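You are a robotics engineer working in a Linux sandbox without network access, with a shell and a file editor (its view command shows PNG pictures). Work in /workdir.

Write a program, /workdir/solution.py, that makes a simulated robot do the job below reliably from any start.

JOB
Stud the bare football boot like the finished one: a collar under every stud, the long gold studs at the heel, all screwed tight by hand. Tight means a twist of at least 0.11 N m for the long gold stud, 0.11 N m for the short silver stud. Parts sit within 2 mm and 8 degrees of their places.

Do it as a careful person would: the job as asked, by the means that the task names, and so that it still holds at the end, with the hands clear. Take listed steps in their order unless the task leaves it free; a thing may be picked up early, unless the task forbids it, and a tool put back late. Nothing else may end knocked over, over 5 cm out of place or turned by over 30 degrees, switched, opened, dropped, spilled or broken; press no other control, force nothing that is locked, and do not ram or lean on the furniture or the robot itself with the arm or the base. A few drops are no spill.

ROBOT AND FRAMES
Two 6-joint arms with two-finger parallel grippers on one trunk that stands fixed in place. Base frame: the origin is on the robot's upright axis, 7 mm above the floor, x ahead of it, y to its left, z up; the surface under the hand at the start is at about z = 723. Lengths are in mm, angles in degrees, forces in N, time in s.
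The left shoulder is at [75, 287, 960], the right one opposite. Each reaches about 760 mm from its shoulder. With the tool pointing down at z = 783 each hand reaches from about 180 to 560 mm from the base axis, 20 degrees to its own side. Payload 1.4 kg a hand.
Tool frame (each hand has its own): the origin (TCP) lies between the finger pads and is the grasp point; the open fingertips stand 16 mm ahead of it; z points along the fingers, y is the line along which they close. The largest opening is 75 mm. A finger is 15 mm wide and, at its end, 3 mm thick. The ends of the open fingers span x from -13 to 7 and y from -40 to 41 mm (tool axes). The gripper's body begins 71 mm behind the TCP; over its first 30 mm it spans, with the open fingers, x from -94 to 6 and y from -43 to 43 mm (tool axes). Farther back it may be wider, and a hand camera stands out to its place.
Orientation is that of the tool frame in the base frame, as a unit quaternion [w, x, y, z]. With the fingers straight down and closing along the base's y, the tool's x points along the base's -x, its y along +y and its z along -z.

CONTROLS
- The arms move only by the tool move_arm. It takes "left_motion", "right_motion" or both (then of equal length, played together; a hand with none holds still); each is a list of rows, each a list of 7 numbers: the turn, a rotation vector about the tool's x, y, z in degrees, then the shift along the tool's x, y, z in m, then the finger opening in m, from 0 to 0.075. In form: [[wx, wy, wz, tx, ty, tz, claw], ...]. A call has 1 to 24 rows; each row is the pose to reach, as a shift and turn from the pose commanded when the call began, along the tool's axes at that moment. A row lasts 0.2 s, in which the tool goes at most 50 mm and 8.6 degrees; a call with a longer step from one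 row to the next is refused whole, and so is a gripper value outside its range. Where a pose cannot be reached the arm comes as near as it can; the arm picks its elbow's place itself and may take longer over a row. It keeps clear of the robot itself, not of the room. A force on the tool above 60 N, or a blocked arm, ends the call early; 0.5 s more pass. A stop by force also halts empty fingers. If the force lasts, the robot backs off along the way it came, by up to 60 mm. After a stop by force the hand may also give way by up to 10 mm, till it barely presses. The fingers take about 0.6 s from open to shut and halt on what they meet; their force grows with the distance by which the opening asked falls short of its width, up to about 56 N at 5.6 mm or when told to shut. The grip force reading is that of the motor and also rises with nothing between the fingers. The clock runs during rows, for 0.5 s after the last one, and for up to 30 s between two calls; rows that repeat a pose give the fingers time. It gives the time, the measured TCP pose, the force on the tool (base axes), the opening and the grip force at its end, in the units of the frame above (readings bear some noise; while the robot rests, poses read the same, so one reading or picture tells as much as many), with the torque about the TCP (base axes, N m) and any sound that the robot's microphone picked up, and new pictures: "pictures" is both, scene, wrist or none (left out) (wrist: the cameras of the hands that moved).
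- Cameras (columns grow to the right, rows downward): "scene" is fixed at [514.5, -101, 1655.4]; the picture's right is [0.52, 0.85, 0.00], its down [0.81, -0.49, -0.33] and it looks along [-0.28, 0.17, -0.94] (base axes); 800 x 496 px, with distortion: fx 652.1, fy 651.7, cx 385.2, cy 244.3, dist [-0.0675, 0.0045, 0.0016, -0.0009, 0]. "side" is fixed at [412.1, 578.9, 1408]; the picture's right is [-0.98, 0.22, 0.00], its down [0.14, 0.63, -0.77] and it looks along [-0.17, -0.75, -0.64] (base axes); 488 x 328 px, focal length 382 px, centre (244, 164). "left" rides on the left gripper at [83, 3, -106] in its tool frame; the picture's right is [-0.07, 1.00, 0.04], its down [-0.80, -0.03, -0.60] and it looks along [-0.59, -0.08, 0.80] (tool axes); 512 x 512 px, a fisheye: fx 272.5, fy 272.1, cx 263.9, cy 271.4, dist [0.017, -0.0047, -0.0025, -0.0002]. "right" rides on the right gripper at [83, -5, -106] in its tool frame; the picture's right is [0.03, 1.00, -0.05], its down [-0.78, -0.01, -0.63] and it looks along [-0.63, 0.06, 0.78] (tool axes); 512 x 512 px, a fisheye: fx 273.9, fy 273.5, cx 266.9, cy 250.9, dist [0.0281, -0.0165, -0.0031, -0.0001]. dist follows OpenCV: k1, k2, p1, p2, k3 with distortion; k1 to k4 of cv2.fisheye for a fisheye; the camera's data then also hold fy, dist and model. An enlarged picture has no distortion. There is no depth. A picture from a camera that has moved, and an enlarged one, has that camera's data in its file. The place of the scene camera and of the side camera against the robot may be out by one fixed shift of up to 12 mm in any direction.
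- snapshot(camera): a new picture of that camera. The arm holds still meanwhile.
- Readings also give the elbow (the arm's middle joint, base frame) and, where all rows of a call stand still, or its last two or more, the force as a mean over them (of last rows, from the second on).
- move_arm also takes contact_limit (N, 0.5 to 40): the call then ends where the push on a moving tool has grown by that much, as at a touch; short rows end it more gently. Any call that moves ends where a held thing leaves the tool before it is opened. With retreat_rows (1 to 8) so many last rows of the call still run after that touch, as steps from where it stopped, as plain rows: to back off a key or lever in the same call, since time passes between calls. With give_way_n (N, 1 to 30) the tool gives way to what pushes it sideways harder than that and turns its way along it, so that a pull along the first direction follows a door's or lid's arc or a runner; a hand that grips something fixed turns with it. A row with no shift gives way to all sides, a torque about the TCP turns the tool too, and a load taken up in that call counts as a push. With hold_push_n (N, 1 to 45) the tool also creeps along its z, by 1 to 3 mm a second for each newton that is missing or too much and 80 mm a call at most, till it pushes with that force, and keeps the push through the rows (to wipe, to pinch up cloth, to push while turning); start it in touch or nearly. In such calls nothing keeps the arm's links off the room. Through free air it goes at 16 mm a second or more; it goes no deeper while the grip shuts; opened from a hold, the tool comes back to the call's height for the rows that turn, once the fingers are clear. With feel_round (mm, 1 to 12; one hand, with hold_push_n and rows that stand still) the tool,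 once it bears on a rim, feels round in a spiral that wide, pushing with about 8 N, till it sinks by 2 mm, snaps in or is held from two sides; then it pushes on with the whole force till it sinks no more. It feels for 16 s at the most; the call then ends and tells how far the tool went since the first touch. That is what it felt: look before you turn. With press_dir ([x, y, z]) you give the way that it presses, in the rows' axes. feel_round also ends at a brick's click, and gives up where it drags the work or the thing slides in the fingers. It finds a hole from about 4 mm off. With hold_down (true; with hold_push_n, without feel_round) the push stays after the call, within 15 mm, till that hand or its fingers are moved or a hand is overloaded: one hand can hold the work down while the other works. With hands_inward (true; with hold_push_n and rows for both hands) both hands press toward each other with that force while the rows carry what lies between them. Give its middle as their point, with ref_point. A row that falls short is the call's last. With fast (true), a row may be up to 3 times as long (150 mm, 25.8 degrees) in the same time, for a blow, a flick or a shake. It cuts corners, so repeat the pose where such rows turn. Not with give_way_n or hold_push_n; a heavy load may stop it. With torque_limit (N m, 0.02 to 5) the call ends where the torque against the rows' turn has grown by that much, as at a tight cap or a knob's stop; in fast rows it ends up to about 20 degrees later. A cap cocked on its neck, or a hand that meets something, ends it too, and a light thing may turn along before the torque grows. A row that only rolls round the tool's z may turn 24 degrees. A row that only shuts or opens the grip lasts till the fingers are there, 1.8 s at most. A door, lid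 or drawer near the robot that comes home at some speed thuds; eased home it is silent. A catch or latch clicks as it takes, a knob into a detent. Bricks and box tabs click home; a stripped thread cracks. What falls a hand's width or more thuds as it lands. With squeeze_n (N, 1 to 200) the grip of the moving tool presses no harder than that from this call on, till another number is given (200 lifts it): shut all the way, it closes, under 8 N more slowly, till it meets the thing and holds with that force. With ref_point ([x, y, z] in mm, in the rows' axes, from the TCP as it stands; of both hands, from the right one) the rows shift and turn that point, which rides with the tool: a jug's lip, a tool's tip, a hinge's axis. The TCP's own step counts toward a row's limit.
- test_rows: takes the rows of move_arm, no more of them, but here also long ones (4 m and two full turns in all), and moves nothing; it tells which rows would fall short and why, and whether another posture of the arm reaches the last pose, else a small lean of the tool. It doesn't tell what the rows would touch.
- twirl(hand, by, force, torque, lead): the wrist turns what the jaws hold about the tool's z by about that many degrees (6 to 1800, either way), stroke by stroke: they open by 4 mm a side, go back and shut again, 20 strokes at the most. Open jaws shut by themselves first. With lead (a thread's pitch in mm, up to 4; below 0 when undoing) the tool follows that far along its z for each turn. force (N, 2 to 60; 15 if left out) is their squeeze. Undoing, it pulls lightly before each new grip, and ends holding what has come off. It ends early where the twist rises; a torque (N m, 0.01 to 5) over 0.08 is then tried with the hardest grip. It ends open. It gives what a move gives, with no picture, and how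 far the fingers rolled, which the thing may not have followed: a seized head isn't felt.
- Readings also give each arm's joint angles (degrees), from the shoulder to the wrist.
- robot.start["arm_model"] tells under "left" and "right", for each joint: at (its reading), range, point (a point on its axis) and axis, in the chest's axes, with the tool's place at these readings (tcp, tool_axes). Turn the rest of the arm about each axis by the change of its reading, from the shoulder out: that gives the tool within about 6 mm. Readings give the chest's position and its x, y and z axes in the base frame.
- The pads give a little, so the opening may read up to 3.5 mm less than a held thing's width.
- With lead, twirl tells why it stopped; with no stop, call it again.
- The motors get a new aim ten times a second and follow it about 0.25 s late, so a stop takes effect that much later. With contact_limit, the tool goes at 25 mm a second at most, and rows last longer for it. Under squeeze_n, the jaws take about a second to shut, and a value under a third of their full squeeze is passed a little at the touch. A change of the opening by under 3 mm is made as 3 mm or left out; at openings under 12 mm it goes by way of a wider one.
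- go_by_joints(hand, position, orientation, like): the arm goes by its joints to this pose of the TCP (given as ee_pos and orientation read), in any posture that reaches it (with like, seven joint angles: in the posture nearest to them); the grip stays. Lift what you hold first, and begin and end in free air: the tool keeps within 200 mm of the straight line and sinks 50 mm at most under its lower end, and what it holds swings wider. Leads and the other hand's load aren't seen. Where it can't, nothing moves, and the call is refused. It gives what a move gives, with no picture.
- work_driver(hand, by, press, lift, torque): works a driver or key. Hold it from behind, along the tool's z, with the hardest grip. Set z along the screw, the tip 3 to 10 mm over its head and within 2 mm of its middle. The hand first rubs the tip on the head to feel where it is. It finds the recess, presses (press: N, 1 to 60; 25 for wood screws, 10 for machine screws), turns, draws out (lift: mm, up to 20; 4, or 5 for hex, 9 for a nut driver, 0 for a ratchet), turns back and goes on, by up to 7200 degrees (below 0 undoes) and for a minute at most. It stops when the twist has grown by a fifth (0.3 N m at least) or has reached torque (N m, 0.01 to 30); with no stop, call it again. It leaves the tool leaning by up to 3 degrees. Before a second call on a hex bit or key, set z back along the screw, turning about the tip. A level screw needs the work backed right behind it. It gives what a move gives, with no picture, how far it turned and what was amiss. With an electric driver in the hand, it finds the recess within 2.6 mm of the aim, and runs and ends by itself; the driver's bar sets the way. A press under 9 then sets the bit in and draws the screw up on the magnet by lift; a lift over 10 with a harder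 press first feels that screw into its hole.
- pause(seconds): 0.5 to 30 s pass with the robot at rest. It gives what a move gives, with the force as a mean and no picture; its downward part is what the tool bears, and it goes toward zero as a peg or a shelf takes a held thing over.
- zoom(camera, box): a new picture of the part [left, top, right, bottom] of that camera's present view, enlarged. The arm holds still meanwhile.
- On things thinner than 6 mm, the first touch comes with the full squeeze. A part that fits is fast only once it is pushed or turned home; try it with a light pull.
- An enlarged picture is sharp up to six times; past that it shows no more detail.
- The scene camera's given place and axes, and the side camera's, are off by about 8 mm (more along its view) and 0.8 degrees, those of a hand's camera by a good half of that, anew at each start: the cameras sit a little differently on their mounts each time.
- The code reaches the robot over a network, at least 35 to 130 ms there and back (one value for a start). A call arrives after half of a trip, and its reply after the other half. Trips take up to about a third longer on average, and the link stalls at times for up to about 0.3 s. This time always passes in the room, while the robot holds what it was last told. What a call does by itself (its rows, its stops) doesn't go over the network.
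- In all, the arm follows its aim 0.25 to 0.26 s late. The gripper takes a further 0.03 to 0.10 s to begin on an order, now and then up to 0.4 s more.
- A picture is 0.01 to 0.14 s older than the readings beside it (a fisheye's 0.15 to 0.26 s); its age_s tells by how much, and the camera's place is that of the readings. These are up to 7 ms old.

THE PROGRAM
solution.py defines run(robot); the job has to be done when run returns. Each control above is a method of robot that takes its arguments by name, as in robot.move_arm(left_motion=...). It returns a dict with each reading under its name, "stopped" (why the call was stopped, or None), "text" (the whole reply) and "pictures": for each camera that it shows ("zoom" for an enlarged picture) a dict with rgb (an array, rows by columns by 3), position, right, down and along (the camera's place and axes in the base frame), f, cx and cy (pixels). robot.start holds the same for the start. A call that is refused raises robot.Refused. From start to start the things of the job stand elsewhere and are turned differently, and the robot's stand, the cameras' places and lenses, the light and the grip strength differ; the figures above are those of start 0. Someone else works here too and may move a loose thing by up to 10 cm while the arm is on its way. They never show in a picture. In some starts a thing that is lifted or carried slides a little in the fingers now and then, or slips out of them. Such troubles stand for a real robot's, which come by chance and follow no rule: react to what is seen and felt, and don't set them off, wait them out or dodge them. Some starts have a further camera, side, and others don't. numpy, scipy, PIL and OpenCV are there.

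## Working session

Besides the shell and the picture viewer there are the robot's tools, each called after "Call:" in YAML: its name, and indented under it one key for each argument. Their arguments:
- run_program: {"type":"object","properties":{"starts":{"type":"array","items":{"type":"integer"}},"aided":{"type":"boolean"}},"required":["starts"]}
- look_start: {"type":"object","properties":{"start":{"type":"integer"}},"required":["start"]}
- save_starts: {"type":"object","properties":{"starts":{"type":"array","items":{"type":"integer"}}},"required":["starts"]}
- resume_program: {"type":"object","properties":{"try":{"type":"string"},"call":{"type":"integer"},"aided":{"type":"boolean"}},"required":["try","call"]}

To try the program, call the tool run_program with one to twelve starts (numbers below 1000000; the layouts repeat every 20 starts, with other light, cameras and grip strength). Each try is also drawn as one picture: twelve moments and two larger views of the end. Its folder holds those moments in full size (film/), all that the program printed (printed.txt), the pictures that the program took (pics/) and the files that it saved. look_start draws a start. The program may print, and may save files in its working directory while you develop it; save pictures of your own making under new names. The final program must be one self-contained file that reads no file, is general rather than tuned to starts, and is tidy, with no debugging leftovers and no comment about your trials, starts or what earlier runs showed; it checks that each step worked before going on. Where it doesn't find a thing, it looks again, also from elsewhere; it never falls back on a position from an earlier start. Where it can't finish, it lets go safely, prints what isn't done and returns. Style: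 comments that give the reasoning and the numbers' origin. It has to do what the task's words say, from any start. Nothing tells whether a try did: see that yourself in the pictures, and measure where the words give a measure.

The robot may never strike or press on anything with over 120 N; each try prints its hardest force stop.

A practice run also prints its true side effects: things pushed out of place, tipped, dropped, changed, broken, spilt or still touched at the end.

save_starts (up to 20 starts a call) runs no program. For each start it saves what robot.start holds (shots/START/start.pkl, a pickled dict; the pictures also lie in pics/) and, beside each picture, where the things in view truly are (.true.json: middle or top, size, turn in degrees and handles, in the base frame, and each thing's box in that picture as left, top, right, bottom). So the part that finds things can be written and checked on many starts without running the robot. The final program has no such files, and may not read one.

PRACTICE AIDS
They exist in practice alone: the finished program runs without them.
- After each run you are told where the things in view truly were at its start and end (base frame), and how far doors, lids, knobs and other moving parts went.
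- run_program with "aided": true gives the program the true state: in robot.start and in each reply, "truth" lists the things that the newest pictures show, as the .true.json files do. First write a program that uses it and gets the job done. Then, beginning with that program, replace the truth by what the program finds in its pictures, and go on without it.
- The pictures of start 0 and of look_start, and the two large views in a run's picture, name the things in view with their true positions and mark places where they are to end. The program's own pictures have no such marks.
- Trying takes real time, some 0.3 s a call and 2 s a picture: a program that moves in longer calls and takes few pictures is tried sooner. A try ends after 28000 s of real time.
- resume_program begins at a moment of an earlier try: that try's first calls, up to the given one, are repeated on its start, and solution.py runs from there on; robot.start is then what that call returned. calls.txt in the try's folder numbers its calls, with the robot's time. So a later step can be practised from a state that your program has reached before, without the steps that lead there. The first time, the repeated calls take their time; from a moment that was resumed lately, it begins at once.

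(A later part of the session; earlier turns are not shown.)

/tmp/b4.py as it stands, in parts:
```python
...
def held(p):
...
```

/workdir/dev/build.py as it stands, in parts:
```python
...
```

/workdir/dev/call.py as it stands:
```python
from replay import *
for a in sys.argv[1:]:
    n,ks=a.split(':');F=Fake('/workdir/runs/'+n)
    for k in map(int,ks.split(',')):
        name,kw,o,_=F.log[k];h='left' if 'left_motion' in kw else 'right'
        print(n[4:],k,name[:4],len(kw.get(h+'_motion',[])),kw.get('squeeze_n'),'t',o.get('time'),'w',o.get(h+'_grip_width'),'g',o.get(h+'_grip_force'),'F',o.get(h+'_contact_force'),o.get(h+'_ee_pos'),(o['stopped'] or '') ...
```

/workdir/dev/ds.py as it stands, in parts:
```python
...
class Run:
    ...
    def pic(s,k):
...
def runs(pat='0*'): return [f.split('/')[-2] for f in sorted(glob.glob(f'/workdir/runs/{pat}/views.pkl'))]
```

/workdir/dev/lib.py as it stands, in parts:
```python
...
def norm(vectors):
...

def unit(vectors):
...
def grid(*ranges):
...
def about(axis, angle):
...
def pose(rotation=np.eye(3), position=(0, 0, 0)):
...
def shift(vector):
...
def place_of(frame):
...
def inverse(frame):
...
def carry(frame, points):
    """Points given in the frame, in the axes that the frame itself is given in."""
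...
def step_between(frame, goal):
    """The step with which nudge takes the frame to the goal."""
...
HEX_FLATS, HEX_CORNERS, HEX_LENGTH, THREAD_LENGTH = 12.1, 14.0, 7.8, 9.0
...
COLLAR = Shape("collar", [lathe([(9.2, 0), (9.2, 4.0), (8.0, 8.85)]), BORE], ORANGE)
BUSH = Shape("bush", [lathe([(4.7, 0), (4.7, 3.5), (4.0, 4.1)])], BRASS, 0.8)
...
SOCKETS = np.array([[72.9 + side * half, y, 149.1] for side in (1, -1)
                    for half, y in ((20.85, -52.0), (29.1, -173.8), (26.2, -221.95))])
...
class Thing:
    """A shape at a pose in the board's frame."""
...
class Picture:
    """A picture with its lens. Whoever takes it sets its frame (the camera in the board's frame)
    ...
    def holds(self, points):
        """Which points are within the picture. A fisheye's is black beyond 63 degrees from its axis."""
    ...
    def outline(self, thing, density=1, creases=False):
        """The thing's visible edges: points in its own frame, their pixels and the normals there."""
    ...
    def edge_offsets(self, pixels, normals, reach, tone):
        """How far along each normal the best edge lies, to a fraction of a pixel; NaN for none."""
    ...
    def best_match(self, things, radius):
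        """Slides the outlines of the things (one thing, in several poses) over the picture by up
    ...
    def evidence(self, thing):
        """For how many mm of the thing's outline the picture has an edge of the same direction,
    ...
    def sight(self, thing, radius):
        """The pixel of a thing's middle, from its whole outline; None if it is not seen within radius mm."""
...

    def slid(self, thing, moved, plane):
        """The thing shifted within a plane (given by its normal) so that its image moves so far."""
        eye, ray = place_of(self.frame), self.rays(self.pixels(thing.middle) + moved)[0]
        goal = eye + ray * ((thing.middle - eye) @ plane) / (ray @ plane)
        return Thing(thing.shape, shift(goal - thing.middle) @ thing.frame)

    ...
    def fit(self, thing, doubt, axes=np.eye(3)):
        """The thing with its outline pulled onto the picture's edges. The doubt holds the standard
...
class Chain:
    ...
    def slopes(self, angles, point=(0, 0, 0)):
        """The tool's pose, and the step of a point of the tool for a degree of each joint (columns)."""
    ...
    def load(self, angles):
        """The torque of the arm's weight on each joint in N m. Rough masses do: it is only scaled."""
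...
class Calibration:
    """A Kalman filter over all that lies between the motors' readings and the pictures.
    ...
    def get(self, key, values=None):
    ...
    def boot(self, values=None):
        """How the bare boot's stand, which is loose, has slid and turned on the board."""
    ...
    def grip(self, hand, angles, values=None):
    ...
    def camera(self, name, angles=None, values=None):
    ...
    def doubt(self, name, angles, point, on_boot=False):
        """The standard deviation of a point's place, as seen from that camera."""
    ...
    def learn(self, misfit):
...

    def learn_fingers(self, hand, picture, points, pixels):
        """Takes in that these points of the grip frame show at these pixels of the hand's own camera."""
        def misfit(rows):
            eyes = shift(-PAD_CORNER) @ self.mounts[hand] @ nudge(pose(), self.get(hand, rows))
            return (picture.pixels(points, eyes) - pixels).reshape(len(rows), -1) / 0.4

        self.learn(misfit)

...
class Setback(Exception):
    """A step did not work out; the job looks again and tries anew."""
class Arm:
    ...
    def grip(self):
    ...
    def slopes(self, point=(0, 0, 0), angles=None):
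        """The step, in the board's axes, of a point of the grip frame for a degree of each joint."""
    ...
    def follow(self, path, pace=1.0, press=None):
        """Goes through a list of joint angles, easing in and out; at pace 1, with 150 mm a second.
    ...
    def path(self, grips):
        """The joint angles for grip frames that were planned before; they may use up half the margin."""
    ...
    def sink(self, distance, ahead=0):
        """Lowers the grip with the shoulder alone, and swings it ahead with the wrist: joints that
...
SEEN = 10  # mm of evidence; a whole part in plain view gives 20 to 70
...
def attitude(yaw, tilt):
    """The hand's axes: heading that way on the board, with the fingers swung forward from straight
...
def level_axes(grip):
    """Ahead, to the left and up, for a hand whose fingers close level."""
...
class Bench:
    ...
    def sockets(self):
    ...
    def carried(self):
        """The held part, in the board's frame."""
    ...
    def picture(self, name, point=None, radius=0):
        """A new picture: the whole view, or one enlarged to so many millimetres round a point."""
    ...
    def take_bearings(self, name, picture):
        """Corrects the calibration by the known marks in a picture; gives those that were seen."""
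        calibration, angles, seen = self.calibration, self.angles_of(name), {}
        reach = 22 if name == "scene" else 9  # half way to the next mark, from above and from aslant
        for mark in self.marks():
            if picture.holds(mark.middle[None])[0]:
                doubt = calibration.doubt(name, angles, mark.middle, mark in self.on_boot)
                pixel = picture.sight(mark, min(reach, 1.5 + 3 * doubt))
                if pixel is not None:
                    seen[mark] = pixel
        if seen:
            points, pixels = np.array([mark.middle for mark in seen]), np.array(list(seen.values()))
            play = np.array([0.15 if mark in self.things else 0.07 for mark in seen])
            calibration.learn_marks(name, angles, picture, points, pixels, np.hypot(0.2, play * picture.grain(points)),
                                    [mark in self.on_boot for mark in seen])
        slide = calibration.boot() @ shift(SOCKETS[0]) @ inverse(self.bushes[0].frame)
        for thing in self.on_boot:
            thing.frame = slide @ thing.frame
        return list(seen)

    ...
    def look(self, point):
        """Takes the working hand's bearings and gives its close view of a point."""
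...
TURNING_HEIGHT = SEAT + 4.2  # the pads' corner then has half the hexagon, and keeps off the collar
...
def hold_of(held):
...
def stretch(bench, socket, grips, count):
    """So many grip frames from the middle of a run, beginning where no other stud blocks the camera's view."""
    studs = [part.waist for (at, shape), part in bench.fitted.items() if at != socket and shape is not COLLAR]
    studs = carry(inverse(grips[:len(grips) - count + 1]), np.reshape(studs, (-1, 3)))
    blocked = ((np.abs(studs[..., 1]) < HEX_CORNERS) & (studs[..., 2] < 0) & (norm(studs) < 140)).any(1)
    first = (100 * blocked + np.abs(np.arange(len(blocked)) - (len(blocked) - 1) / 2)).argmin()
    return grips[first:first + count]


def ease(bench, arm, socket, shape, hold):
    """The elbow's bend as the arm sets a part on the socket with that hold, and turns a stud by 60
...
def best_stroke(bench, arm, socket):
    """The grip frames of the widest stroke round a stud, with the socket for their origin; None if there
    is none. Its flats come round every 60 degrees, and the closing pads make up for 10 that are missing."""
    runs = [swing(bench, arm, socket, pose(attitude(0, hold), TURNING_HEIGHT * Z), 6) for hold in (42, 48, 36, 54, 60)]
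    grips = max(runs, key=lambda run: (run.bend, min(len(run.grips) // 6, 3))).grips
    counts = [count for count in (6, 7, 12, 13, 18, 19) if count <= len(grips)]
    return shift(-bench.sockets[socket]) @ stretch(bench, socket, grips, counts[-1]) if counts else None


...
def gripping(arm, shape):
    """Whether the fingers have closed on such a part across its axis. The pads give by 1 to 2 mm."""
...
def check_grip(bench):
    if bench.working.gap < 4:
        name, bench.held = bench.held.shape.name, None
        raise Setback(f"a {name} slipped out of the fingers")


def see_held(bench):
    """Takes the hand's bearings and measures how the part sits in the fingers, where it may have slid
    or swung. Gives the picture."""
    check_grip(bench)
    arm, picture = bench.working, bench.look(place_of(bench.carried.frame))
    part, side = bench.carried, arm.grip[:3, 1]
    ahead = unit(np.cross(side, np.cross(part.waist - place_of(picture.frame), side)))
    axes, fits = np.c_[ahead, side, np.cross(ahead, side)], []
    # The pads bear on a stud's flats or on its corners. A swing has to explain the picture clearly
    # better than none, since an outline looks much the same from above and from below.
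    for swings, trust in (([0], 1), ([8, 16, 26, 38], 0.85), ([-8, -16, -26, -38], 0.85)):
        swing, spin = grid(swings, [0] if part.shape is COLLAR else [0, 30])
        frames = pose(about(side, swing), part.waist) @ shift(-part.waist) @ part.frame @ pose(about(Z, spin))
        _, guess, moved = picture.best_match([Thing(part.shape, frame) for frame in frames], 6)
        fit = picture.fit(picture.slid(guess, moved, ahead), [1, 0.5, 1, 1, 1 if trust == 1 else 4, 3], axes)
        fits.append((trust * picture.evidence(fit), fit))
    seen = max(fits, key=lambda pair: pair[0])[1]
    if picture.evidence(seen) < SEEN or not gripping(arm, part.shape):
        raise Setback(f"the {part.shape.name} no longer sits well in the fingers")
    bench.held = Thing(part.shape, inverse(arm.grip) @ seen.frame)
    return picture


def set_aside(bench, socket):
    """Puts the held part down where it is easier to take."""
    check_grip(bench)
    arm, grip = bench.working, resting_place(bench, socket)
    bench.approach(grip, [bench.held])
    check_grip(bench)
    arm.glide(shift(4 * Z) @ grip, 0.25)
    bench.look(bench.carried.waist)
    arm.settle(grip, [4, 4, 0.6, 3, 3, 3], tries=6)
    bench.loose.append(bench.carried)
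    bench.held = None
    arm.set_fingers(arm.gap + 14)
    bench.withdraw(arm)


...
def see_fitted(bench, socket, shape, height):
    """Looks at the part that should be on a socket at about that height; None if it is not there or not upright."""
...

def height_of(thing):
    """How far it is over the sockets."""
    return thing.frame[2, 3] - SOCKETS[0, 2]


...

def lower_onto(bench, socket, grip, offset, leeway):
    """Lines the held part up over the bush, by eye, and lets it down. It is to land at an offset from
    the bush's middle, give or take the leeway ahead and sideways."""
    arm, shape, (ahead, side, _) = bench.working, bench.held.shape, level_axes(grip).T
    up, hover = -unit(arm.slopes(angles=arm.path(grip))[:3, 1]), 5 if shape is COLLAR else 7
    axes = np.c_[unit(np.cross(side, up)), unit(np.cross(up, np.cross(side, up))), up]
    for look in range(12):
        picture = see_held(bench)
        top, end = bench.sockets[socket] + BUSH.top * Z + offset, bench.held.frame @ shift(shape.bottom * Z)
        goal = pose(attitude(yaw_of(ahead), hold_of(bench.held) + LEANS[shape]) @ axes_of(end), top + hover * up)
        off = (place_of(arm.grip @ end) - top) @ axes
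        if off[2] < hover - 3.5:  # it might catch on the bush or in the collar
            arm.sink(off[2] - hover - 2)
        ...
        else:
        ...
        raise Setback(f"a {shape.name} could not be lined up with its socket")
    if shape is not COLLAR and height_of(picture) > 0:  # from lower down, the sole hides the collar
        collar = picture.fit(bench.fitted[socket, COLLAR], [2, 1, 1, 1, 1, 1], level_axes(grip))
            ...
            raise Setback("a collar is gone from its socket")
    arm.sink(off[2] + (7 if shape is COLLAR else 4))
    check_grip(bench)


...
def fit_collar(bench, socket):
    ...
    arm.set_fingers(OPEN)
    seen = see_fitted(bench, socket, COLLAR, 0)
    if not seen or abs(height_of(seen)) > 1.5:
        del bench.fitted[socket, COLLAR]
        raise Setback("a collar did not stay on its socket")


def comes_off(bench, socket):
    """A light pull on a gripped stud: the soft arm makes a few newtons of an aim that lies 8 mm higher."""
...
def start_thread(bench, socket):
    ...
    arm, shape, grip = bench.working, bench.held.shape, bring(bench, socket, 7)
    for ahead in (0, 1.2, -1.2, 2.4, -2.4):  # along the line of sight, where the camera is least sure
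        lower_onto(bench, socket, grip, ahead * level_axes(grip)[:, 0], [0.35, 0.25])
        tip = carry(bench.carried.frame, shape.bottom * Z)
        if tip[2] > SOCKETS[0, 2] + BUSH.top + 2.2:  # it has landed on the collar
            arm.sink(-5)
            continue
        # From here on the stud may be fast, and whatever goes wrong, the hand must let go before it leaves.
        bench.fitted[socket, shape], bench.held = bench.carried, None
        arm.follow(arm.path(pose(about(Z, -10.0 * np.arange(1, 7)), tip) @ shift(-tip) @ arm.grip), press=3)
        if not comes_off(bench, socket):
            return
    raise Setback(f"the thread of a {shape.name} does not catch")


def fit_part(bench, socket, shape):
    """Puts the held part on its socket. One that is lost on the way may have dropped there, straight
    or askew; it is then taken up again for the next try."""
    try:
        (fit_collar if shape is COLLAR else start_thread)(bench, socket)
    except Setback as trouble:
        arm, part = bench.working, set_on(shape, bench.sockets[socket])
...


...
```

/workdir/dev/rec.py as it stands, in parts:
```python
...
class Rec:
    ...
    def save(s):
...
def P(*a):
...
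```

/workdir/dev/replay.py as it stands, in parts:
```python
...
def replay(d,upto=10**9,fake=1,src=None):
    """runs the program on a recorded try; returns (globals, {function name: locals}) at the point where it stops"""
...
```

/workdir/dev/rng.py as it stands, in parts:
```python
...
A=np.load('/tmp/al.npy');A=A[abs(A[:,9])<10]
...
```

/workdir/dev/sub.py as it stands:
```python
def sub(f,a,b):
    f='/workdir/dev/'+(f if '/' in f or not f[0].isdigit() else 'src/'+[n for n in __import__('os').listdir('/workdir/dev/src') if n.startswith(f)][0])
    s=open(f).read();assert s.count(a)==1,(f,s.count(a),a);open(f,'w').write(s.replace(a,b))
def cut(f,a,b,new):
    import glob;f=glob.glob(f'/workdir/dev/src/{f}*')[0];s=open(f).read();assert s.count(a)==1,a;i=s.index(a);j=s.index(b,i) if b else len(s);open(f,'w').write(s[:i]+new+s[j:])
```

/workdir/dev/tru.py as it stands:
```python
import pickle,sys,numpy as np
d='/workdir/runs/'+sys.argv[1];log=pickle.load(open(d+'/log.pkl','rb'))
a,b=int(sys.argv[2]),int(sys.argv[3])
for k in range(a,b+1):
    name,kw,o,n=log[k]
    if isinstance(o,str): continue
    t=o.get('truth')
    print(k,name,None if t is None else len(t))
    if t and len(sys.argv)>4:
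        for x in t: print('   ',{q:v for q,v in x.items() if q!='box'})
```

```bash
cd /workdir && cat > dev/rng2.py <<'E'
from rng import *
B=np.load('/tmp/rng.npy')
def anchor(R,k):
    k0=max(j for j,w in R.T if w[0]=='closed' and 'height' not in w and j<k);j=min(j for j in R.V if j>k0);v=R.V[j]
    return inverse(v['arms'][v['working']][0])@v['held'][1],any(w[0]=='down' and k0<j<k for j,w in R.T)
def one(s):
    R=Run(f'036_start{s}');out=[]
    for r in B[B[:,0]==s]:
        k=max(j for j in R.V if j<r[1]);p=R.pic(k);g=p.v['arms'][p.v['working']][0];p.frame=p.v['before'];rel,touched=anchor(R,k)
        if touched: continue
        part=Thing(p.held.shape,g@rel);side=g[:3,1];ahead=unit(np.cross(side,np.cross(part.waist-place_of(p.frame),side)));axes=np.c_[ahead,side,np.cross(ahead,side)]
        tip=lambda t:carry(t.frame,t.shape.bottom*Z)
        e=r[7]+(tip(p.held)-tip(part))@ahead+r[11]
        _,guess,moved=p.best_match([Thing(part.shape,part.frame@pose(about(Z,sp))) for sp in range(0,60,10)],6)
        guess=p.slid(guess,moved,ahead);row=[*r[:6],e]
        for d in ([.01,.5,1,1,.01,3],[1,.5,1,1,.01,3],[1,.5,1,1,1,3]):
            f=p.fit(guess,d,axes);row+=[(tip(f)-tip(part))@ahead,p.evidence(f)]
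        out.append(row+[(f.waist-part.waist)@axes[:,2],p.v['arms'][p.v['working']][1]])
    return out
if __name__=='__main__':
    C=np.array(sum(Pool(2).map(one,np.unique(A[:,0]).astype(int)),[]));np.save('/tmp/rng2.npy',C)
    for r in C:
        if abs(r[6])>1.2 or abs(r[9])>1.2: print(' '.join('%g'%round(v,1) for v in r))
    e=C[:,6];print(len(e),e.mean().round(2),e.std().round(2),np.percentile(C[:,8],[0,5,50]),np.percentile(C[:,13],[0,5,50,95,100]))
    for j in(9,11):
        co=np.polyfit(C[:,j],e,1);print(C[:,j].mean().round(2),C[:,j].std().round(2),co,(e-np.polyval(co,C[:,j])).std().round(2))
E
timeout 250 dev/py dev/rng2.py
```

```text
56 988 1 0 0 58.3 1.3 0 34.5 0.8 35.4 1.3 34.5 -0.6 12.7
56 1679 5 0 0 58 1.5 0 32.4 0.9 33.4 1.2 34.6 -0.2 12.7
57 1138 2 0 0 58 1.3 0 42 0.5 39.5 0.6 34.8 0.7 12.9
57 1342 4 0 0 58.4 2.5 0 28.7 0.4 28.7 0.5 30.2 -0.2 12.9
57 1614 5 0 0 58 1.7 0 27.5 0.3 28.5 0.2 28.6 1 12.9
57 1977 5 0 0 57.7 2.2 -0 -7.4 0.7 -7.8 -1.1 -5.6 -4.3 12.9
58 982 2 0 0 63.4 1.5 0 46.1 0.2 45.6 0.3 46.7 0.2 12.8
59 424 0 0 1 63.2 1 0 44.2 1.5 44 1.5 43 -1.7 13
59 1206 2 0 0 58.1 1.3 0 27.9 0.7 29.8 0.8 28.8 0.1 13
59 1602 3 0 1 57.9 1.4 0 38.7 0.8 38.2 0.9 39.2 -0.5 13
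60 1027 1 0 0 58.1 2.3 0 29.8 1 31.3 1.2 32.3 0.1 12.9
60 1295 2 0 0 58.2 1.4 0 35.8 1 32.9 1 31.3 -0.6 12.9
63 838 3 0 1 58.5 1.2 0 37.5 0.5 36.6 0.5 36.5 -0.1 12.9
66 381 0 0 1 62.7 -3.2 -0 44.5 -2.3 44.1 -2.6 47.6 2.9 12.7
67 326 0 0 1 58 1.6 0 43.9 1.4 44.5 1.8 42.2 0 12.9
67 870 2 0 0 58.4 1.9 0 34.8 0.9 33 1.7 36.7 1.5 12.9
67 1147 3 0 1 57.7 1.3 0 45.5 0.1 46 0.4 42.9 -0.2 12.9
67 1383 4 0 0 62.8 2.8 0 32.3 0.4 32.3 0.4 30.8 0 12.9
67 1825 5 0 0 58.6 1.9 0 24.3 0.8 26.1 1.7 32 0.6 12.9
71 407 0 0 1 66.3 2.5 0 34.6 2.5 37.5 2.5 38.5 0.7 13.1
73 697 1 0 0 58.2 1.3 0 34.5 0.4 33.8 0.8 32.7 0 12.8
73 1799 5 0 0 58.5 2.4 0 25.4 1.4 23.1 1.8 27.4 2.2 12.8
72 nan nan [-7.4  24.88 35.63] [-4.27 -0.87  0.14  1.78  2.91]
0.29 0.7 [nan nan] nan
0.4 0.77 [nan nan] nan
```

```bash
cd /workdir && dev/py - <<'E'
import numpy as np
np.set_printoptions(precision=2,suppress=True)
C=np.load('/tmp/rng2.npy');C=C[np.isfinite(C[:,6])&(C[:,8]>0)];e=C[:,6]
print(len(e),e.mean(),e.std())
for j in(9,11):
    co=np.polyfit(C[:,j],e,1);r=e-C[:,j];print(co,r.mean().round(2),r.std().round(2),np.sort(r)[[0,1,2,-3,-2,-1]],[ (r[C[:,4]==g].mean().round(2),r[C[:,4]==g].std().round(2)) for g in (0,1)])
E
dev/tr 036_start57 1940 1978 'settle|look' | cut -c1-130; dev/tr 036_start58 1625 1645 'settle|look' | cut -c1-130; dev/py dev/replay.py 036_start57 3 450 1613 1976 2076
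```

```text
70 0.5520730525185359 1.0120436770193035
[1.01 0.25] 0.25 0.73 [-1.64 -1.36 -1.12  1.98  2.06  2.41] [(np.float64(0.37), np.float64(0.79)), (np.float64(0.04), np.float64(0.54))]
[0.97 0.12] 0.11 0.71 [-1.4  -1.4  -1.16  1.83  2.05  2.39] [(np.float64(0.22), np.float64(0.77)), (np.float64(-0.1), np.float64(0.52))]
[1955] closed 12.94 18.80 [-3.26 .14 -1.44 .36 -.01 -1.49]
[1956] bring 5 short silver stud hold 57.73 run 17 corner [-.18 . 10.54]
[1960] held [4.3 16.28 10.79] [-1.67 -.22 7.14 .22 2.77] gap 12.94
[1960] off [-9. 6.45 37.72]
[1963] held [25. 18.4 21.97] [3.44 .14 .26 2.97 -2.64] gap 12.94
[1963] off [2.64 -2.19 7.32]
[1967] held [29.2 20.19 24.27] [.6 .03 .22 .06 -3.11] gap 12.94
[1967] off [.81 -.21 7.23]
[1976] held [36.2 27.2 26.1] [.07 .01 -.01 .02 -.27] gap 12.94
[1976] off [-.06 -.32 6.46]
[1977] down [1.5 -1.28 5.76]
[1635] closed 12.76 20.40 [.58 -.18 .41 -.4 -.01 -.18]
[1636] bring 5 short silver stud hold 58.40 run 15 corner [-2.02 . 12.93]
[1640] held [38.9 30.86 33.07] [2.47 .09 .19 2.26 -4.18] gap 12.76
[1640] off [-.33 8.09 35.59]
[1643] held [29.2 26.61 27.03] [. -.02 .03 -.28 -.06] gap 12.76
[1643] off [.21 .23 7.72]
[1644] down [1.31 -.23 -.45]
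[1645] turned [1.38 -2.66 -1.09] 11.11
```

View /tmp/m.png

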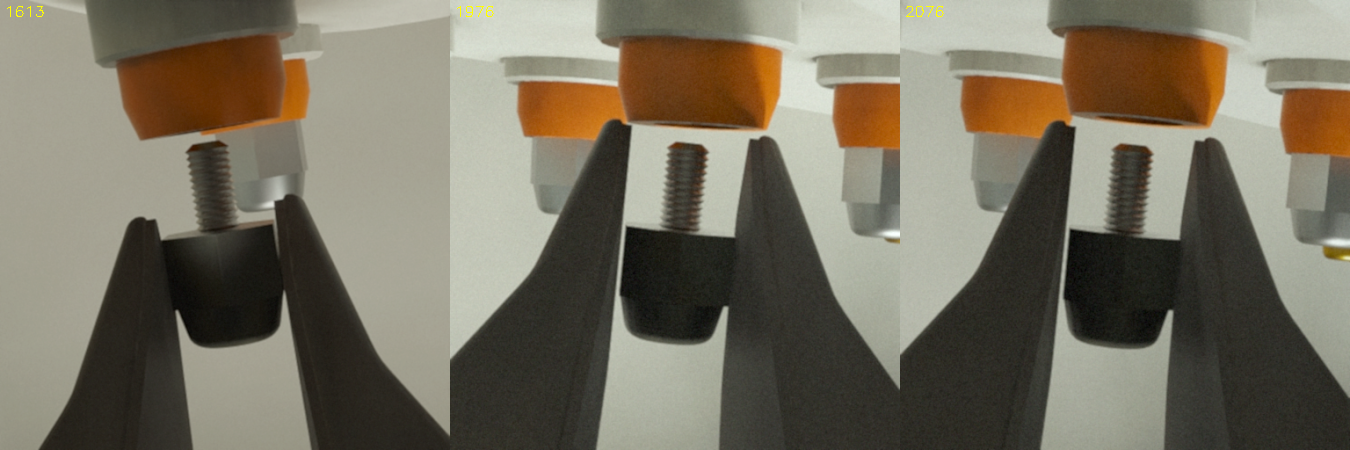

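```bash
cd /workdir && sed -n '/^def refine/,$p' dev/src/10_maths.py; cat > /tmp/e.py <<'E'
from sub import *
sub('30','''    def slid(self, thing, moved, plane):''','''    def distance(self, thing, pixel):
        """How far off a round, upright thing is, by its width, if its middle shows at that pixel. None if
        it is too small in the picture, or a side is hidden."""
        points, pixels, normals = self.outline(thing, 4)
        way, middle, grain = thing.middle - place_of(self.frame), self.pixels(thing.middle), self.grain(thing.middle)
        across = unit(self.pixels(thing.middle + unit(np.cross(Z, way))) - middle)
        offsets = self.edge_offsets(pixels + pixel - middle, normals, max(1.5, 0.45 * grain), None)
        outward = (pixels - middle) @ across
        flanks = np.isfinite(offsets) & (np.abs(points[:, 2] - thing.shape.middle[2]) < thing.shape.middle[2] - 0.3)
        sides = [flanks & (sign * normals @ across > 0.9) & (sign * outward > 0.8 * np.abs(outward).max()) for sign in (1, -1)]
        if grain < 5 or min(side.sum() for side in sides) < 8:
            return None
        width = outward[sides[0]].mean() - outward[sides[1]].mean()
        return norm(way) * width / (width + sum(np.median(offsets[side]) for side in sides))

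    def slid(self, thing, moved, plane):''')
sub('45','''    def learn_fingers(self''','''    def learn_distance(self, name, angles, picture, point, distance):
        """Takes in how far a point of the boot is from the camera. From the level of the sole, the marks
        lie too close together in the picture to tell that."""
        at_first = carry(inverse(self.boot()), point)
        error = 0.4 * (distance / 140) ** 2  # as a collar's width is found to 0.05 mm at the fingertips

        def misfit(rows):
            return (norm(carry(self.boot(rows), at_first) - place_of(self.camera(name, angles, rows))) - distance)[:, None] / error

        self.learn(misfit)
        picture.frame = self.camera(name, angles)

    def learn_fingers(self''')
E
dev/py /tmp/e.py; python3 dev/build.py lib; cat > dev/rng3.py <<'E'
from ds import *
import lib
def one(a):
    s,k,sock=a
    g,L=replay(f'/workdir/runs/036_start{s}',k);b=L['run']['bench'];p=L['lower_onto']['picture'] if 'lower_onto' in L else None
    p.__class__.distance=lib.Picture.distance;c=b.calibration;c.__class__.learn_distance=lib.Calibration.learn_distance
    arm=b.working;out=[f'{s} {k} doubt {c.doubt(arm.hand,arm.angles,b.sockets[sock],True):.2f}']
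    for (at,sh),m in b.fitted.items():
        if sh.name=='collar' and p.holds(m.middle[None])[0] and (px:=p.sight(m,3)) is not None and (d:=p.distance(m,px)):
            d0=norm(m.middle-place_of(p.frame));f=carry(inverse(c.boot()),m.middle);b0=c.get('boot').copy();g0=arm.grip
            c.learn_distance(arm.hand,arm.angles,p,m.middle,d);now=carry(c.boot(),f)
            out.append(f'sock {at} d {d0:.0f} miss {d-d0:.2f} left {d-norm(now-place_of(p.frame)):.2f} px {(p.pixels(now)-px)/p.grain(now)} boot {c.get("boot")-b0} hand {step_between(g0,arm.grip)[:3]}')
    return '\n   '.join(out)
if __name__=='__main__': print(*Pool(2).map(one,[(58,349,0),(73,1313,3),(57,1613,5),(66,1925,3),(59,1601,3),(59,423,0)],1),sep='\n')
E
timeout 560 dev/py dev/rng3.py | grep -v "^near\|^far"
```

```text
def refine(misfit, prior, spread, start=None, rounds=4):
    """Robust least squares with a Gaussian prior: gives the best values and their covariance.

    misfit maps rows of values to rows of errors in standard deviations. Errors far beyond the
    usual ones count less and less, so that a wrong match does not drag the answer along.
    """
    values = np.array(prior if start is None else start, float)
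    stiffness = np.linalg.inv(spread)
    probes = np.vstack([np.zeros(len(values)), 1e-4 * np.eye(len(values))])
    for _ in range(rounds):
        errors = misfit(values + probes)
        slope, error = (errors[1:] - errors[0]).T / 1e-4, errors[0]
        step = np.zeros(len(values))
        for _ in range(4):
            left = error + slope @ step
            weight = 1 / (1 + (left / max(2.0, 2 * np.median(np.abs(left)))) ** 2)
            normal = stiffness + slope.T @ (slope * weight[:, None])
            step = -np.linalg.solve(normal, stiffness @ (values - prior) + slope.T @ (weight * error))
        values += step
    spread = np.linalg.inv(normal)
    return values, (spread + spread.T) / 2

multiprocessing.pool.RemoteTraceback: 
"""
Traceback (most recent call last):
  File "/workdir/dev/rng3.py", line 5, in one
    g,L=replay(f'/workdir/runs/036_start{s}',k);b=L['run']['bench'];p=L['lower_onto']['picture'] if 'lower_onto' in L else None
                                                  ~~~~~~~~^^^^^^^^^
KeyError: 'bench'
"""

The above exception was the direct cause of the following exception:

Traceback (most recent call last):
  File "/workdir/dev/rng3.py", line 14, in <module>
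    if __name__=='__main__': print(*Pool(2).map(one,[(58,349,0),(73,1313,3),(57,1613,5),(66,1925,3),(59,1601,3),(59,423,0)],1),sep='\n')
                                    ~~~~~~~~~~~^^^^^^^^^^^^^^^^^^^^^^^^^^^^^^^^^^^^^^^^^^^^^^^^^^^^^^^^^^^^^^^^^^^^^^^^^^^^^^^
KeyError: 'bench'
```

```bash
cd /workdir && sed -i "s/L\['run'\]\['bench'\]/L['do_job']['bench']/" dev/rng3.py; timeout 570 dev/py dev/rng3.py | grep -v "^near\|^far"
```

```text
58 349 doubt 0.44
   sock 0 d 147 miss -3.21 left -1.81 px [-0.06  0.02] boot [-0.23 -0.62  0.29] hand [ 0.18  0.56 -0.02]
73 1313 doubt 0.46
   sock 3 d 146 miss -3.01 left -1.58 px [-0.02 -0.13] boot [-0.18 -0.81  0.26] hand [ 0.14  0.3  -0.1 ]
57 1613 doubt 0.51
   sock 5 d 145 miss 2.84 left 1.49 px [-0.52 -0.12] boot [ 0.41 -0.13  0.23] hand [-0.64 -0.22  0.04]
66 1925 doubt 0.64
   sock 3 d 137 miss 3.90 left 1.36 px [ 0.   -0.08] boot [ 0.34  1.13 -0.57] hand [-0.27 -0.66  0.21]
59 1601 doubt 0.60
   sock 3 d 142 miss 3.02 left 1.23 px [-0.03  0.  ] boot [ 0.07  0.83 -0.46] hand [-0.2  -0.42  0.22]
59 423 doubt 0.49
   sock 0 d 141 miss 1.51 left 0.73 px [-0.03 -0.06] boot [ 0.01  0.41 -0.22] hand [-0.04 -0.32  0.06]
```

```bash
cd /workdir && cat > dev/rng4.py <<'E'
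from ds import *
def one(n):
    R=Run(n);out=[]
    for k,v in R.V.items():
        if v['name']=='scene' or v['point'] is None: continue
        c=[(at,f) for (at,nm),f in v['fitted'].items() if nm=='collar' and norm((place_of(f)-v['point'])[:2])<15]
        if not c: continue
        p=R.pic(k);m=p.fitted[c[0][0],COLLAR]
        if not p.holds(m.middle[None])[0]: continue
        px=p.sight(m,3);d=p.distance(m,p.pixels(m.middle) if px is None else px)
        out.append((k,c[0][0],px is not None,np.nan if d is None else d-norm(m.middle-place_of(p.frame))))
    o=np.array(out);same=(np.diff(o[:,1])==0)&(np.diff(o[:,0])<30);j=np.diff(o[:,3])[same]
    big=[f'{int(r[0])}:{r[3]:.1f}' for r in o if abs(r[3])>3.5]
    return f'{n} n {len(o)} sighted {o[:,2].mean():.2f} ranged {np.isfinite(o[:,3]).mean():.2f} mean {np.nanmean(o[:,3]):.2f} sd {np.nanstd(o[:,3]):.2f} jump {np.nanpercentile(abs(j),[50,90,99])} {big[:8]} unsighted {o[o[:,2]==0,0].astype(int)[:8]}'
if __name__=='__main__': print(*Pool(2).map(one,runs('036*'),1),sep='\n')
E
timeout 570 dev/py dev/rng4.py
```

```text
multiprocessing.pool.RemoteTraceback: 
"""
Traceback (most recent call last):
  File "/workdir/dev/rng4.py", line 10, in one
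    px=p.sight(m,3);d=p.distance(m,p.pixels(m.middle) if px is None else px)
                      ~~~~~~~~~~^^^^^^^^^^^^^^^^^^^^^^^^^^^^^^^^^^^^^^^^^^^^
  File "/workdir/dev/lib.py", line 411, in distance
    offsets = self.edge_offsets(pixels + pixel - middle, normals, max(1.5, 0.45 * grain), None)
  File "/workdir/dev/lib.py", line 328, in edge_offsets
    profile = self.colours(pixels[:, None] + normals[:, None] * steps[:, None])
  File "/workdir/dev/lib.py", line 306, in colours
    found = cv2.remap(self.rgb, flat, None, cv2.INTER_LINEAR, borderMode=cv2.BORDER_REPLICATE)
cv2.error: OpenCV(4.12.0) /io/opencv/modules/imgproc/src/imgwarp.cpp:1703: error: (-215:Assertion failed) !_map1.empty() in function 'remap'

"""

The above exception was the direct cause of the following exception:

Traceback (most recent call last):
  File "/workdir/dev/rng4.py", line 15, in <module>
    if __name__=='__main__': print(*Pool(2).map(one,runs('036*'),1),sep='\n')
                                    ~~~~~~~~~~~^^^^^^^^^^^^^^^^^^^^
cv2.error: OpenCV(4.12.0) /io/opencv/modules/imgproc/src/imgwarp.cpp:1703: error: (-215:Assertion failed) !_map1.empty() in function 'remap'
```

```bash
cd /workdir && cat > /tmp/e.py <<'E'
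from sub import *
cut('30','    def distance(self','    def slid(self','''    def distance(self, collar, pixel):
        """How far off an upright collar is, by its width, if its middle shows at that pixel; None if a side is hidden."""
        points, pixels, normals = self.outline(collar, 4)
        way, middle = collar.middle - place_of(self.frame), self.pixels(collar.middle)
        across = unit(self.pixels(collar.middle + unit(np.cross(Z, way))) - middle)
        offsets = self.edge_offsets(pixels + pixel - middle, normals, max(1.5, 0.45 * self.grain(collar.middle)), None)
        outward = (pixels - middle) @ across
        flanks = np.isfinite(offsets) & (points[:, 2] > 0.3) & (points[:, 2] < COLLAR.top - 0.3)
        sides = [flanks & (sign * normals @ across > 0.9) & (sign * outward > 0.8 * np.abs(outward).max()) for sign in (1, -1)]
        if min(side.sum() for side in sides) < 8:
            return None
        width = outward[sides[0]].mean() - outward[sides[1]].mean()
        return norm(way) * width / (width + sum(np.median(offsets[side]) for side in sides))

''')
E
dev/py /tmp/e.py; python3 dev/build.py lib; grep -n "def slid" dev/src/30*; sed -i 's/d=p.distance(m,p.pixels(m.middle) if px is None else px)/d=None if px is None else p.distance(m,px)/' dev/rng4.py; timeout 570 dev/py dev/rng4.py
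```

```text
179:    def slid(self, thing, moved, plane):
036_start56 n 161 sighted 0.89 ranged 0.89 mean -0.67 sd 1.17 jump [0.26 0.84 2.29] ['974:4.5'] unsighted [ 996 1002 1009 1016 1022 1028 1035 1042]
036_start57 n 189 sighted 0.89 ranged 0.89 mean 0.09 sd 1.52 jump [0.28 0.77 3.13] ['333:3.5', '2067:3.9'] unsighted [1636 1639 1647 1652 1655 1664 1669 1673]
036_start58 n 141 sighted 0.86 ranged 0.74 mean -0.17 sd 0.91 jump [0.33 1.14 1.81] ['345:-4.6'] unsighted [1139 1173 1178 1187 1196 1206 1216 1225]
036_start59 n 199 sighted 0.98 ranged 0.97 mean 0.27 sd 1.74 jump [0.28 0.86 2.64] ['406:3.6', '1589:4.3', '1593:3.6', '2244:4.0'] unsighted [1408 2232 2241 2249]
036_start60 n 144 sighted 1.00 ranged 1.00 mean -0.47 sd 0.73 jump [0.22 0.77 1.56] [] unsighted []
036_start63 n 122 sighted 1.00 ranged 1.00 mean -0.51 sd 1.17 jump [0.28 0.89 1.64] [] unsighted []
036_start66 n 237 sighted 0.81 ranged 0.81 mean 0.17 sd 1.21 jump [0.21 0.76 1.94] ['1918:4.6', '1925:3.9'] unsighted [ 385 1170 1174 1179 1184 1193 1197 1206]
036_start67 n 196 sighted 1.00 ranged 1.00 mean 0.09 sd 1.17 jump [0.21 0.75 1.91] ['1459:4.5'] unsighted []
036_start69 n 104 sighted 1.00 ranged 1.00 mean 0.28 sd 0.80 jump [0.23 0.74 2.77] [] unsighted []
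036_start71 n 148 sighted 0.97 ranged 0.97 mean -0.54 sd 0.62 jump [0.21 0.75 1.93] [] unsighted [558 927 946 958]
036_start72 n 253 sighted 0.99 ranged 0.99 mean -0.40 sd 0.59 jump [0.2  0.55 1.59] ['905:-3.6'] unsighted [ 660 1301]
036_start73 n 204 sighted 0.99 ranged 0.98 mean -0.82 sd 1.09 jump [0.3  1.19 1.77] ['1302:-4.7', '1307:-4.0', '1639:-5.2', '1645:-4.7', '1659:-3.9'] unsighted [ 657 1101]
```

```bash
cd /workdir && cat > /tmp/e.py <<'E'
from sub import *
cut('45','    def learn_distance(self','    def learn_fingers(self','''    def learn_distance(self, name, angles, picture, point, distance):
        """Takes in how far a point of the boot is from the camera. Seen from the level of the sole, the marks'
        directions can put it 4 mm out, and do so look after look; so this is weighed heavily enough to prevail."""
        at_first = carry(inverse(self.boot()), point)

        def misfit(rows):
            ways = carry(self.boot(rows), at_first) - place_of(self.camera(name, angles, rows))
            return (norm(ways)[:, None] - distance) / 0.15

        self.learn(misfit)
        picture.frame = self.camera(name, angles)

''')
sub('70','''        slide = calibration.boot() @''','''        for collar in filter(seen.__contains__, self.fitted.values()):
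            close = picture.grain(collar.middle) > 5 and norm(collar.middle - place_of(picture.frame)) < 170
            if close and (distance := picture.distance(collar, seen[collar])):
                calibration.learn_distance(name, angles, picture, collar.middle, distance)
        slide = calibration.boot() @''')
sub('80','''    """So many grip frames from the middle of a run, beginning where no other stud blocks the camera's view."""
    studs = [part.waist for (at, shape), part in bench.fitted.items() if at != socket and shape is not COLLAR]
    studs = carry(inverse(grips[:len(grips) - count + 1]), np.reshape(studs, (-1, 3)))
    blocked = ((np.abs(studs[..., 1]) < HEX_CORNERS) & (studs[..., 2] < 0) & (norm(studs) < 140)).any(1)
''','''    """So many grip frames from the middle of a run, beginning where no other part blocks the camera's view."""
    others = [part.waist for (at, _), part in bench.fitted.items() if at != socket]
    others = carry(inverse(grips[:len(grips) - count + 1]), np.reshape(others, (-1, 3)))
    blocked = ((np.abs(others[..., 1]) < 15) & (others[..., 2] < 0) & (norm(others) < 140)).sum(1)
''')
sub('80','''    runs = [swing(bench, arm, socket, pose(attitude(0, hold), TURNING_HEIGHT * Z), 6) for hold in (42, 48, 36, 54, 60)]
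''','''    # The flatter the hand, the farther its pads' corner has to be past the axis for them to cover a flat.
    runs = [swing(bench, arm, socket, pose(attitude(0, hold), [(hold - 39) / 9, 0, TURNING_HEIGHT]), 6)
            for hold in (42, 48, 36, 54, 60)]
''')
cut('85','def see_held(bench):','def set_aside(','''def sits_well(bench):
    """Whether the held part is still held across its axis, and not so deep that the fingertips would land first."""
    return gripping(bench.working, bench.held.shape) and place_of(inverse(bench.held.frame))[2] > -2.5


def see_held(bench, as_taken):
    """Takes the hand's bearings and measures how the part sits in the fingers, where it may have slid
    or swung. Each look starts from the part as it was taken, so that errors do not add up."""
    check_grip(bench)
    arm, picture = bench.working, bench.look(place_of(bench.carried.frame))
    part, side = Thing(as_taken.shape, arm.grip @ as_taken.frame), arm.grip[:3, 1]
    ahead = unit(np.cross(side, np.cross(part.waist - place_of(picture.frame), side)))
    axes, fits = np.c_[ahead, side, np.cross(ahead, side)], []
    # An outline looks much the same from a little above and from below, so a swing only counts if it is
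    # large and explains the picture clearly better than none.
    for swings, trust in (([0], 1), ([12, 20, 28, 38], 0.85), ([-12, -20, -28, -38], 0.85)):
        swing, spin = grid(swings, [0] if part.shape is COLLAR else range(0, 60, 10))
        frames = pose(about(side, swing), part.waist) @ shift(-part.waist) @ part.frame @ pose(about(Z, spin))
        _, guess, moved = picture.best_match([Thing(part.shape, frame) for frame in frames], 10)
        fit = picture.fit(picture.slid(guess, moved, ahead), [1, 0.5, 1, 1, 0.5 if trust == 1 else 4, 3], axes)
        if trust == 1 or fit.axis @ part.axis < np.cos(np.radians(9)):
            fits.append((trust * picture.evidence(fit), fit))
    seen = max(fits, key=lambda pair: pair[0])[1]
    #P P('    held', np.array([f[0] for f in fits]), (step_between(part.frame @ shift(4 * Z), seen.frame @ shift(4 * Z)).reshape(2, 3) @ axes).ravel()[:5], 'gap', arm.gap)
    bench.held = Thing(part.shape, inverse(arm.grip) @ seen.frame) if picture.evidence(seen) > SEEN else as_taken
    if bench.held is as_taken or not sits_well(bench):
        raise Setback(f"the {part.shape.name} no longer sits well in the fingers")


''')
sub('90','''def height_of(thing):''','''def collar_sits(bench, socket):
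    collar = see_fitted(bench, socket, COLLAR, 0)
    return collar and abs(height_of(collar)) < 1.5


def height_of(thing):''')
sub('90','''    arm, shape, (ahead, side, _) = bench.working, bench.held.shape, level_axes(grip).T
    up, hover = -unit(arm.slopes(angles=arm.path(grip))[:3, 1]), 5 if shape is COLLAR else 7
''','''    arm, as_taken, shape, (ahead, side, _) = bench.working, bench.held, bench.held.shape, level_axes(grip).T
    up, hover = -unit(arm.slopes(angles=arm.path(grip))[:3, 1]), 5 if shape is COLLAR else 8
''')
sub('90','picture = see_held(bench)','see_held(bench, as_taken)')
sub('90','if off[2] < hover - 3.5:','if off[2] < hover - 3:')
cut('90','    if shape is not COLLAR and height_of(picture)','    arm.sink(off[2] + (7','')
sub('90','''    seen = see_fitted(bench, socket, COLLAR, 0)
    if not seen or abs(height_of(seen)) > 1.5:
''','''    if not collar_sits(bench, socket):
''')
cut('90','    for ahead in (0, 1.2,','def fit_part(','''    for ahead in (0, 1.2, -1.2, 2.4, -2.4):  # along the line of sight, where the camera is least sure
        if not collar_sits(bench, socket):  # a stud that misses can flick it off
            bench.loose.append(bench.fitted.pop((socket, COLLAR)))
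            raise Setback("a collar is gone from its socket")
        lower_onto(bench, socket, grip, ahead * level_axes(grip)[:, 0], [0.35, 0.25])
        held, tip = bench.held, carry(bench.carried.frame, shape.bottom * Z)
        if tip[2] < SOCKETS[0, 2] + BUSH.top + 2.2:  # or it has landed on the collar
            # From here on the stud may be fast, and whatever goes wrong, the hand must let go before it leaves.
            bench.fitted[socket, shape], bench.held = bench.carried, None
            #P g = arm.grip
            arm.follow(arm.path(pose(about(Z, -10.0 * np.arange(1, 7)), tip) @ shift(-tip) @ arm.grip), press=3)
            #P P('   turned', carry(arm.grip @ inverse(g), tip) - bench.sockets[socket] - BUSH.top * Z, arm.gap)
            if not comes_off(bench, socket):
                return
            bench.held = held
        arm.sink(-25)
    raise Setback(f"the thread of a {shape.name} does not catch")


''')
sub('95','''        held = bench.held
        if held and not (held.shape is shape and setbacks % 2 and ease(bench, bench.working, socket, shape, hold_of(held))):
''','''        if bench.held and not (bench.held.shape is shape and setbacks % 2 and sits_well(bench)
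                               and ease(bench, bench.working, socket, shape, hold_of(bench.held))):
''')
E
dev/py /tmp/e.py; python3 dev/build.py lib; dev/tr 036_start57 1655 1697 'settle|look' | cut -c1-140; dev/py dev/call.py 036_start72:854,856,858,860,862,863,864,865,866,867,868 036_start59:686,687,688,689,690,691,692,693; grep -n "SETBACK" runs/036_start69/trace.txt | head -2; grep found runs/036_start69/trace.txt | tail -2
```

```text
[1655] held [37.2 31.62 31.62] [-.11 -.02 -.02 -.12 .04] gap 11.12
[1655] off [4.87 5.72 8.05]
[1664] held [34. 29.75 29.32] [-.06 -.03 -.05 -.08 .25] gap 11.12
[1664] off [-2.01 -5.86 8.12]
[1669] held [32.35 27.33 28.05] [.11 -. . -.02 -.13] gap 11.12
[1669] off [.18 -1.51 7.32]
[1673] held [30.75 14.19 7.69] [-.13 .03 .04 -.18 -.07] gap 11.12
[1673] off [-.02 -.63 6.92]
[1676] held [28.75 14.49 7.82] [.2 -.04 -.04 .05 .02] gap 11.12
[1676] off [.23 -.15 6.94]
[1677] BALK [57.54 38.17 93.85 -12.63 144.96 25.91] ["left joints allow a turn about the tool's z of: [140.0, -90.0]", 'stopped in row 6 (le
[1677] trouble the left arm did not get to its aim: stopped in row 6 (left hand): the held thing left the tool; the commanded pose is now th
[1696] closed 12.94 18.30 [1.95 1.56 -.11 -.13 -.57 .02]
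[1697] SETBACK the left arm did not get to its aim: stopped in row 6 (left hand): the held thing left the tool; the commanded pose is now th
[1697] STEP 5 short silver stud time 1893.90
start72 854 move 1 None t 1229.9 w 11.0 g 34.7 F [8.7, -8.1, 3.0] [557.8, 134.6, 923.8]  []
start72 856 move 1 None t 1231.5 w 10.3 g 32.5 F [8.1, -7.4, 3.3] [557.8, 135.8, 925.6]  []
start72 858 move 1 None t 1233.0 w 9.9 g 31.5 F [7.2, -5.7, 2.6] [557.6, 136.8, 926.4]  []
start72 860 move 1 None t 1235.0 w 9.5 g 31.3 F [6.2, -5.1, 2.8] [556.7, 137.8, 927.1]  []
start72 862 move 1 None t 1237.0 w 9.1 g 33.4 F [6.2, -4.6, 2.3] [556.4, 139.1, 927.1]  []
start72 863 move 1 None t 1237.8 w 9.1 g 32.8 F [6.6, -4.3, 2.8] [556.2, 139.6, 927.3]  []
start72 864 move 1 None t 1238.5 w 8.7 g 31.8 F [7.1, -4.5, 4.3] [556.2, 140.5, 927.8]  []
start72 865 move 1 None t 1239.5 w 8.7 g 38.2 F [6.2, -3.5, 2.9] [556.2, 140.9, 927.7]  []
start72 866 move 1 None t 1240.2 w 8.4 g 37.5 F [-12.6, 2.1, 1.5] [556.3, 142.4, 926.7]  []
start72 867 move 1 None t 1241.1 w 8.4 g 37.2 F [-12.5, 2.7, 0.5] [556.1, 142.9, 926.5]  []
start72 868 move 1 None t 1242.0 w 8.4 g 37.0 F [-13.3, 3.5, 0.8] [556.5, 143.8, 926.6]  []
start59 686 move 1 35 t 898.3 w 10.7 g 29.8 F [-3.8, -3.0, -0.8] [599.6, 42.1, 928.2]  []
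start59 687 move 1 None t 899.2 w 9.9 g 29.2 F [11.1, 3.0, 1.7] [598.2, 43.4, 929.6]  []
start59 688 move 1 None t 900.0 w 9.9 g 28.4 F [10.6, 3.1, 0.8] [597.4, 44.6, 929.3]  []
start59 689 move 1 None t 900.8 w 9.7 g 28.4 F [10.9, 3.4, 0.6] [596.4, 45.6, 929.3]  []
start59 690 move 1 None t 901.6 w 9.7 g 27.8 F [10.7, 5.0, 0.4] [595.9, 46.5, 929.0]  []
start59 691 move 1 None t 902.4 w 9.4 g 27.4 F [9.0, 2.6, 0.5] [595.6, 48.0, 928.6]  []
start59 692 move 1 None t 904.0 w 8.2 g 29.3 F [6.8, 3.7, 0.6] [593.9, 48.7, 929.0]  []
start59 693 move 1 None t 904.8 w 8.2 g 29.8 F [-13.0, -9.0, 0.5] [593.2, 49.5, 926.8]  []
821:[1400] SETBACK no hand can get at a short silver stud
824:[1418] SETBACK no hand can get at a short silver stud
[1465]   found scene short silver stud [  53.13 -225.36    7.26] [-0.94  0.2  -0.28] 17.04
[1481]   found scene short silver stud [  52.14 -230.22    7.23] [-0.94  0.19 -0.28] 11.98
```

```bash
cd /workdir && grep found runs/036_start69/trace.txt | head -9 | cut -c1-120; dev/tr 036_start69 1200 1420 'settle|look|fitted|ran|height|held|off' | cut -c1-140; dev/py dev/tru.py 036_start69 1399 1399 v | grep -E "stud'|board" | cut -c1-170; cp runs/036_start69/pics/$(ls runs/036_start69/pics | grep scene.png | sort -n | tail -1) /tmp/m.png
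```

```text
[42]   found scene short silver stud [ -11.18 -155.18    6.06] [1.   0.04 0.02] 66.40
[42]   found scene long gold stud [ -41.07 -105.33    6.05] [ 0.4  -0.92 -0.02] 54.25
[42]   found scene long gold stud [ -37.63 -259.37    6.03] [0.54 0.84 0.02] 51.15
[42]   found scene short silver stud [-97.43 -20.46   6.07] [0.55 0.84 0.01] 43.30
[42]   found scene short silver stud [-121.95 -193.84    6.06] [0.66 0.75 0.02] 39.45
[42]   found scene short silver stud [  53.75 -226.91    7.26] [-0.94  0.19 -0.28] 13.90
[1418]   found scene short silver stud [  53.16 -225.33    7.26] [-0.94  0.2  -0.28] 16.91
[1433]   found scene short silver stud [  52.24 -229.81    7.24] [-0.94  0.19 -0.28] 11.98
[1449]   found scene short silver stud [  53.24 -224.85    7.26] [-0.94  0.2  -0.28] 13.64
[1200] examine short silver stud 40.95 [-.17 .03 -.21] [1. .04 .02] [1. .03 .]
[1209] closed 14.22 22.60 [-.7 -.17 -.49 -.13 .83 .24]
[1210] resting -116.54 -26.54 128 5 right [58, 54]
[1210] aside [-35. -220. 7.58] 100.00
[1218] grasp right short silver stud [-36.79 -215.61 7.6] cost 3.87 gap 29 yaw -78.75 tilt -32.00 True
[1223] examine short silver stud .00 [. . 4.] [.2 -.98 -.02] [. . 1.]
[1226] again 46.05 [-1.24 5.32 -1.76] [-.05 -1. .]
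[1227] grasp right short silver stud [-38.03 -210.29 5.85] cost 4.64 gap 29 yaw -92.95 tilt -32.00 True
[1230] examine short silver stud 52.50 [.1 -.15 .32] [-.05 -1. .] [-.05 -1. .01]
[1242] closed 12.75 21.90 [-.03 -.31 .23 .14 .21 -.11]
[1243] bring 5 short silver stud hold 57.87 run 16 corner [-1.83 . 12.96]
[1261] down [-.12 .05 -1.11]
[1262] turned [-1.19 -1.11 -1.57] 12.56
[1263] pull [.22 -.01 .84 .02 -.21 -.01] 12.56
[1265] stroke right 19 42.00 88.36
[1397] tighten .37 [[.29, .33, .38, .42, .41, .47], [11.1, 11.1, 11.1, 11.1, 11.3, 11.6]] 25 .10
[1400] STEP 4 short silver stud time 2125.50
[1400] SETBACK no hand can get at a short silver stud
[1400] STEP 4 short silver stud time 2125.50
[1418] found scene short silver stud [53.16 -225.33 7.26] [-.94 .2 -.28] 16.91
[1418] SETBACK no hand can get at a short silver stud
[1418] STEP 4 short silver stud time 2135.90
    {'name': 'long gold stud', 'centre': [474.0, -182.0, 909.0], 'size': [14.0, 12.0, 28.0], 'yaw': 43.0, 'tilt': 0, 'foot_top_z': [895.0, 923.0]}
    {'name': 'long gold stud', 'centre': [432.0, -178.0, 909.0], 'size': [14.0, 12.0, 28.0], 'yaw': -179.0, 'tilt': 0, 'foot_top_z': [895.0, 923.0]}
    {'name': 'short silver stud', 'centre': [468.0, -306.0, 907.0], 'size': [14.0, 12.0, 23.0], 'yaw': 155.0, 'tilt': 0, 'foot_top_z': [895.0, 918.0]}
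    {'name': 'short silver stud', 'centre': [406.0, -349.0, 907.0], 'size': [14.0, 12.0, 23.0], 'yaw': 150.0, 'tilt': 0, 'foot_top_z': [895.0, 918.0]}
    {'name': 'short silver stud', 'centre': [459.0, -355.0, 907.0], 'size': [14.0, 12.0, 23.0], 'yaw': 95.0, 'tilt': 0, 'foot_top_z': [895.0, 918.0]}
    {'name': 'short silver stud', 'centre': [303.0, -414.0, 750.0], 'size': [14.0, 12.0, 23.0], 'yaw': -73.0, 'tilt': 90, 'foot_top_z': [744.0, 756.0]}
    {'name': 'boot work board', 'centre': [385.0, -122.0, 746.0], 'size': [630.0, 286.0, 22.0], 'yaw': -96.0, 'tilt': 0, 'foot_top_z': [735.0, 757.0]}
```

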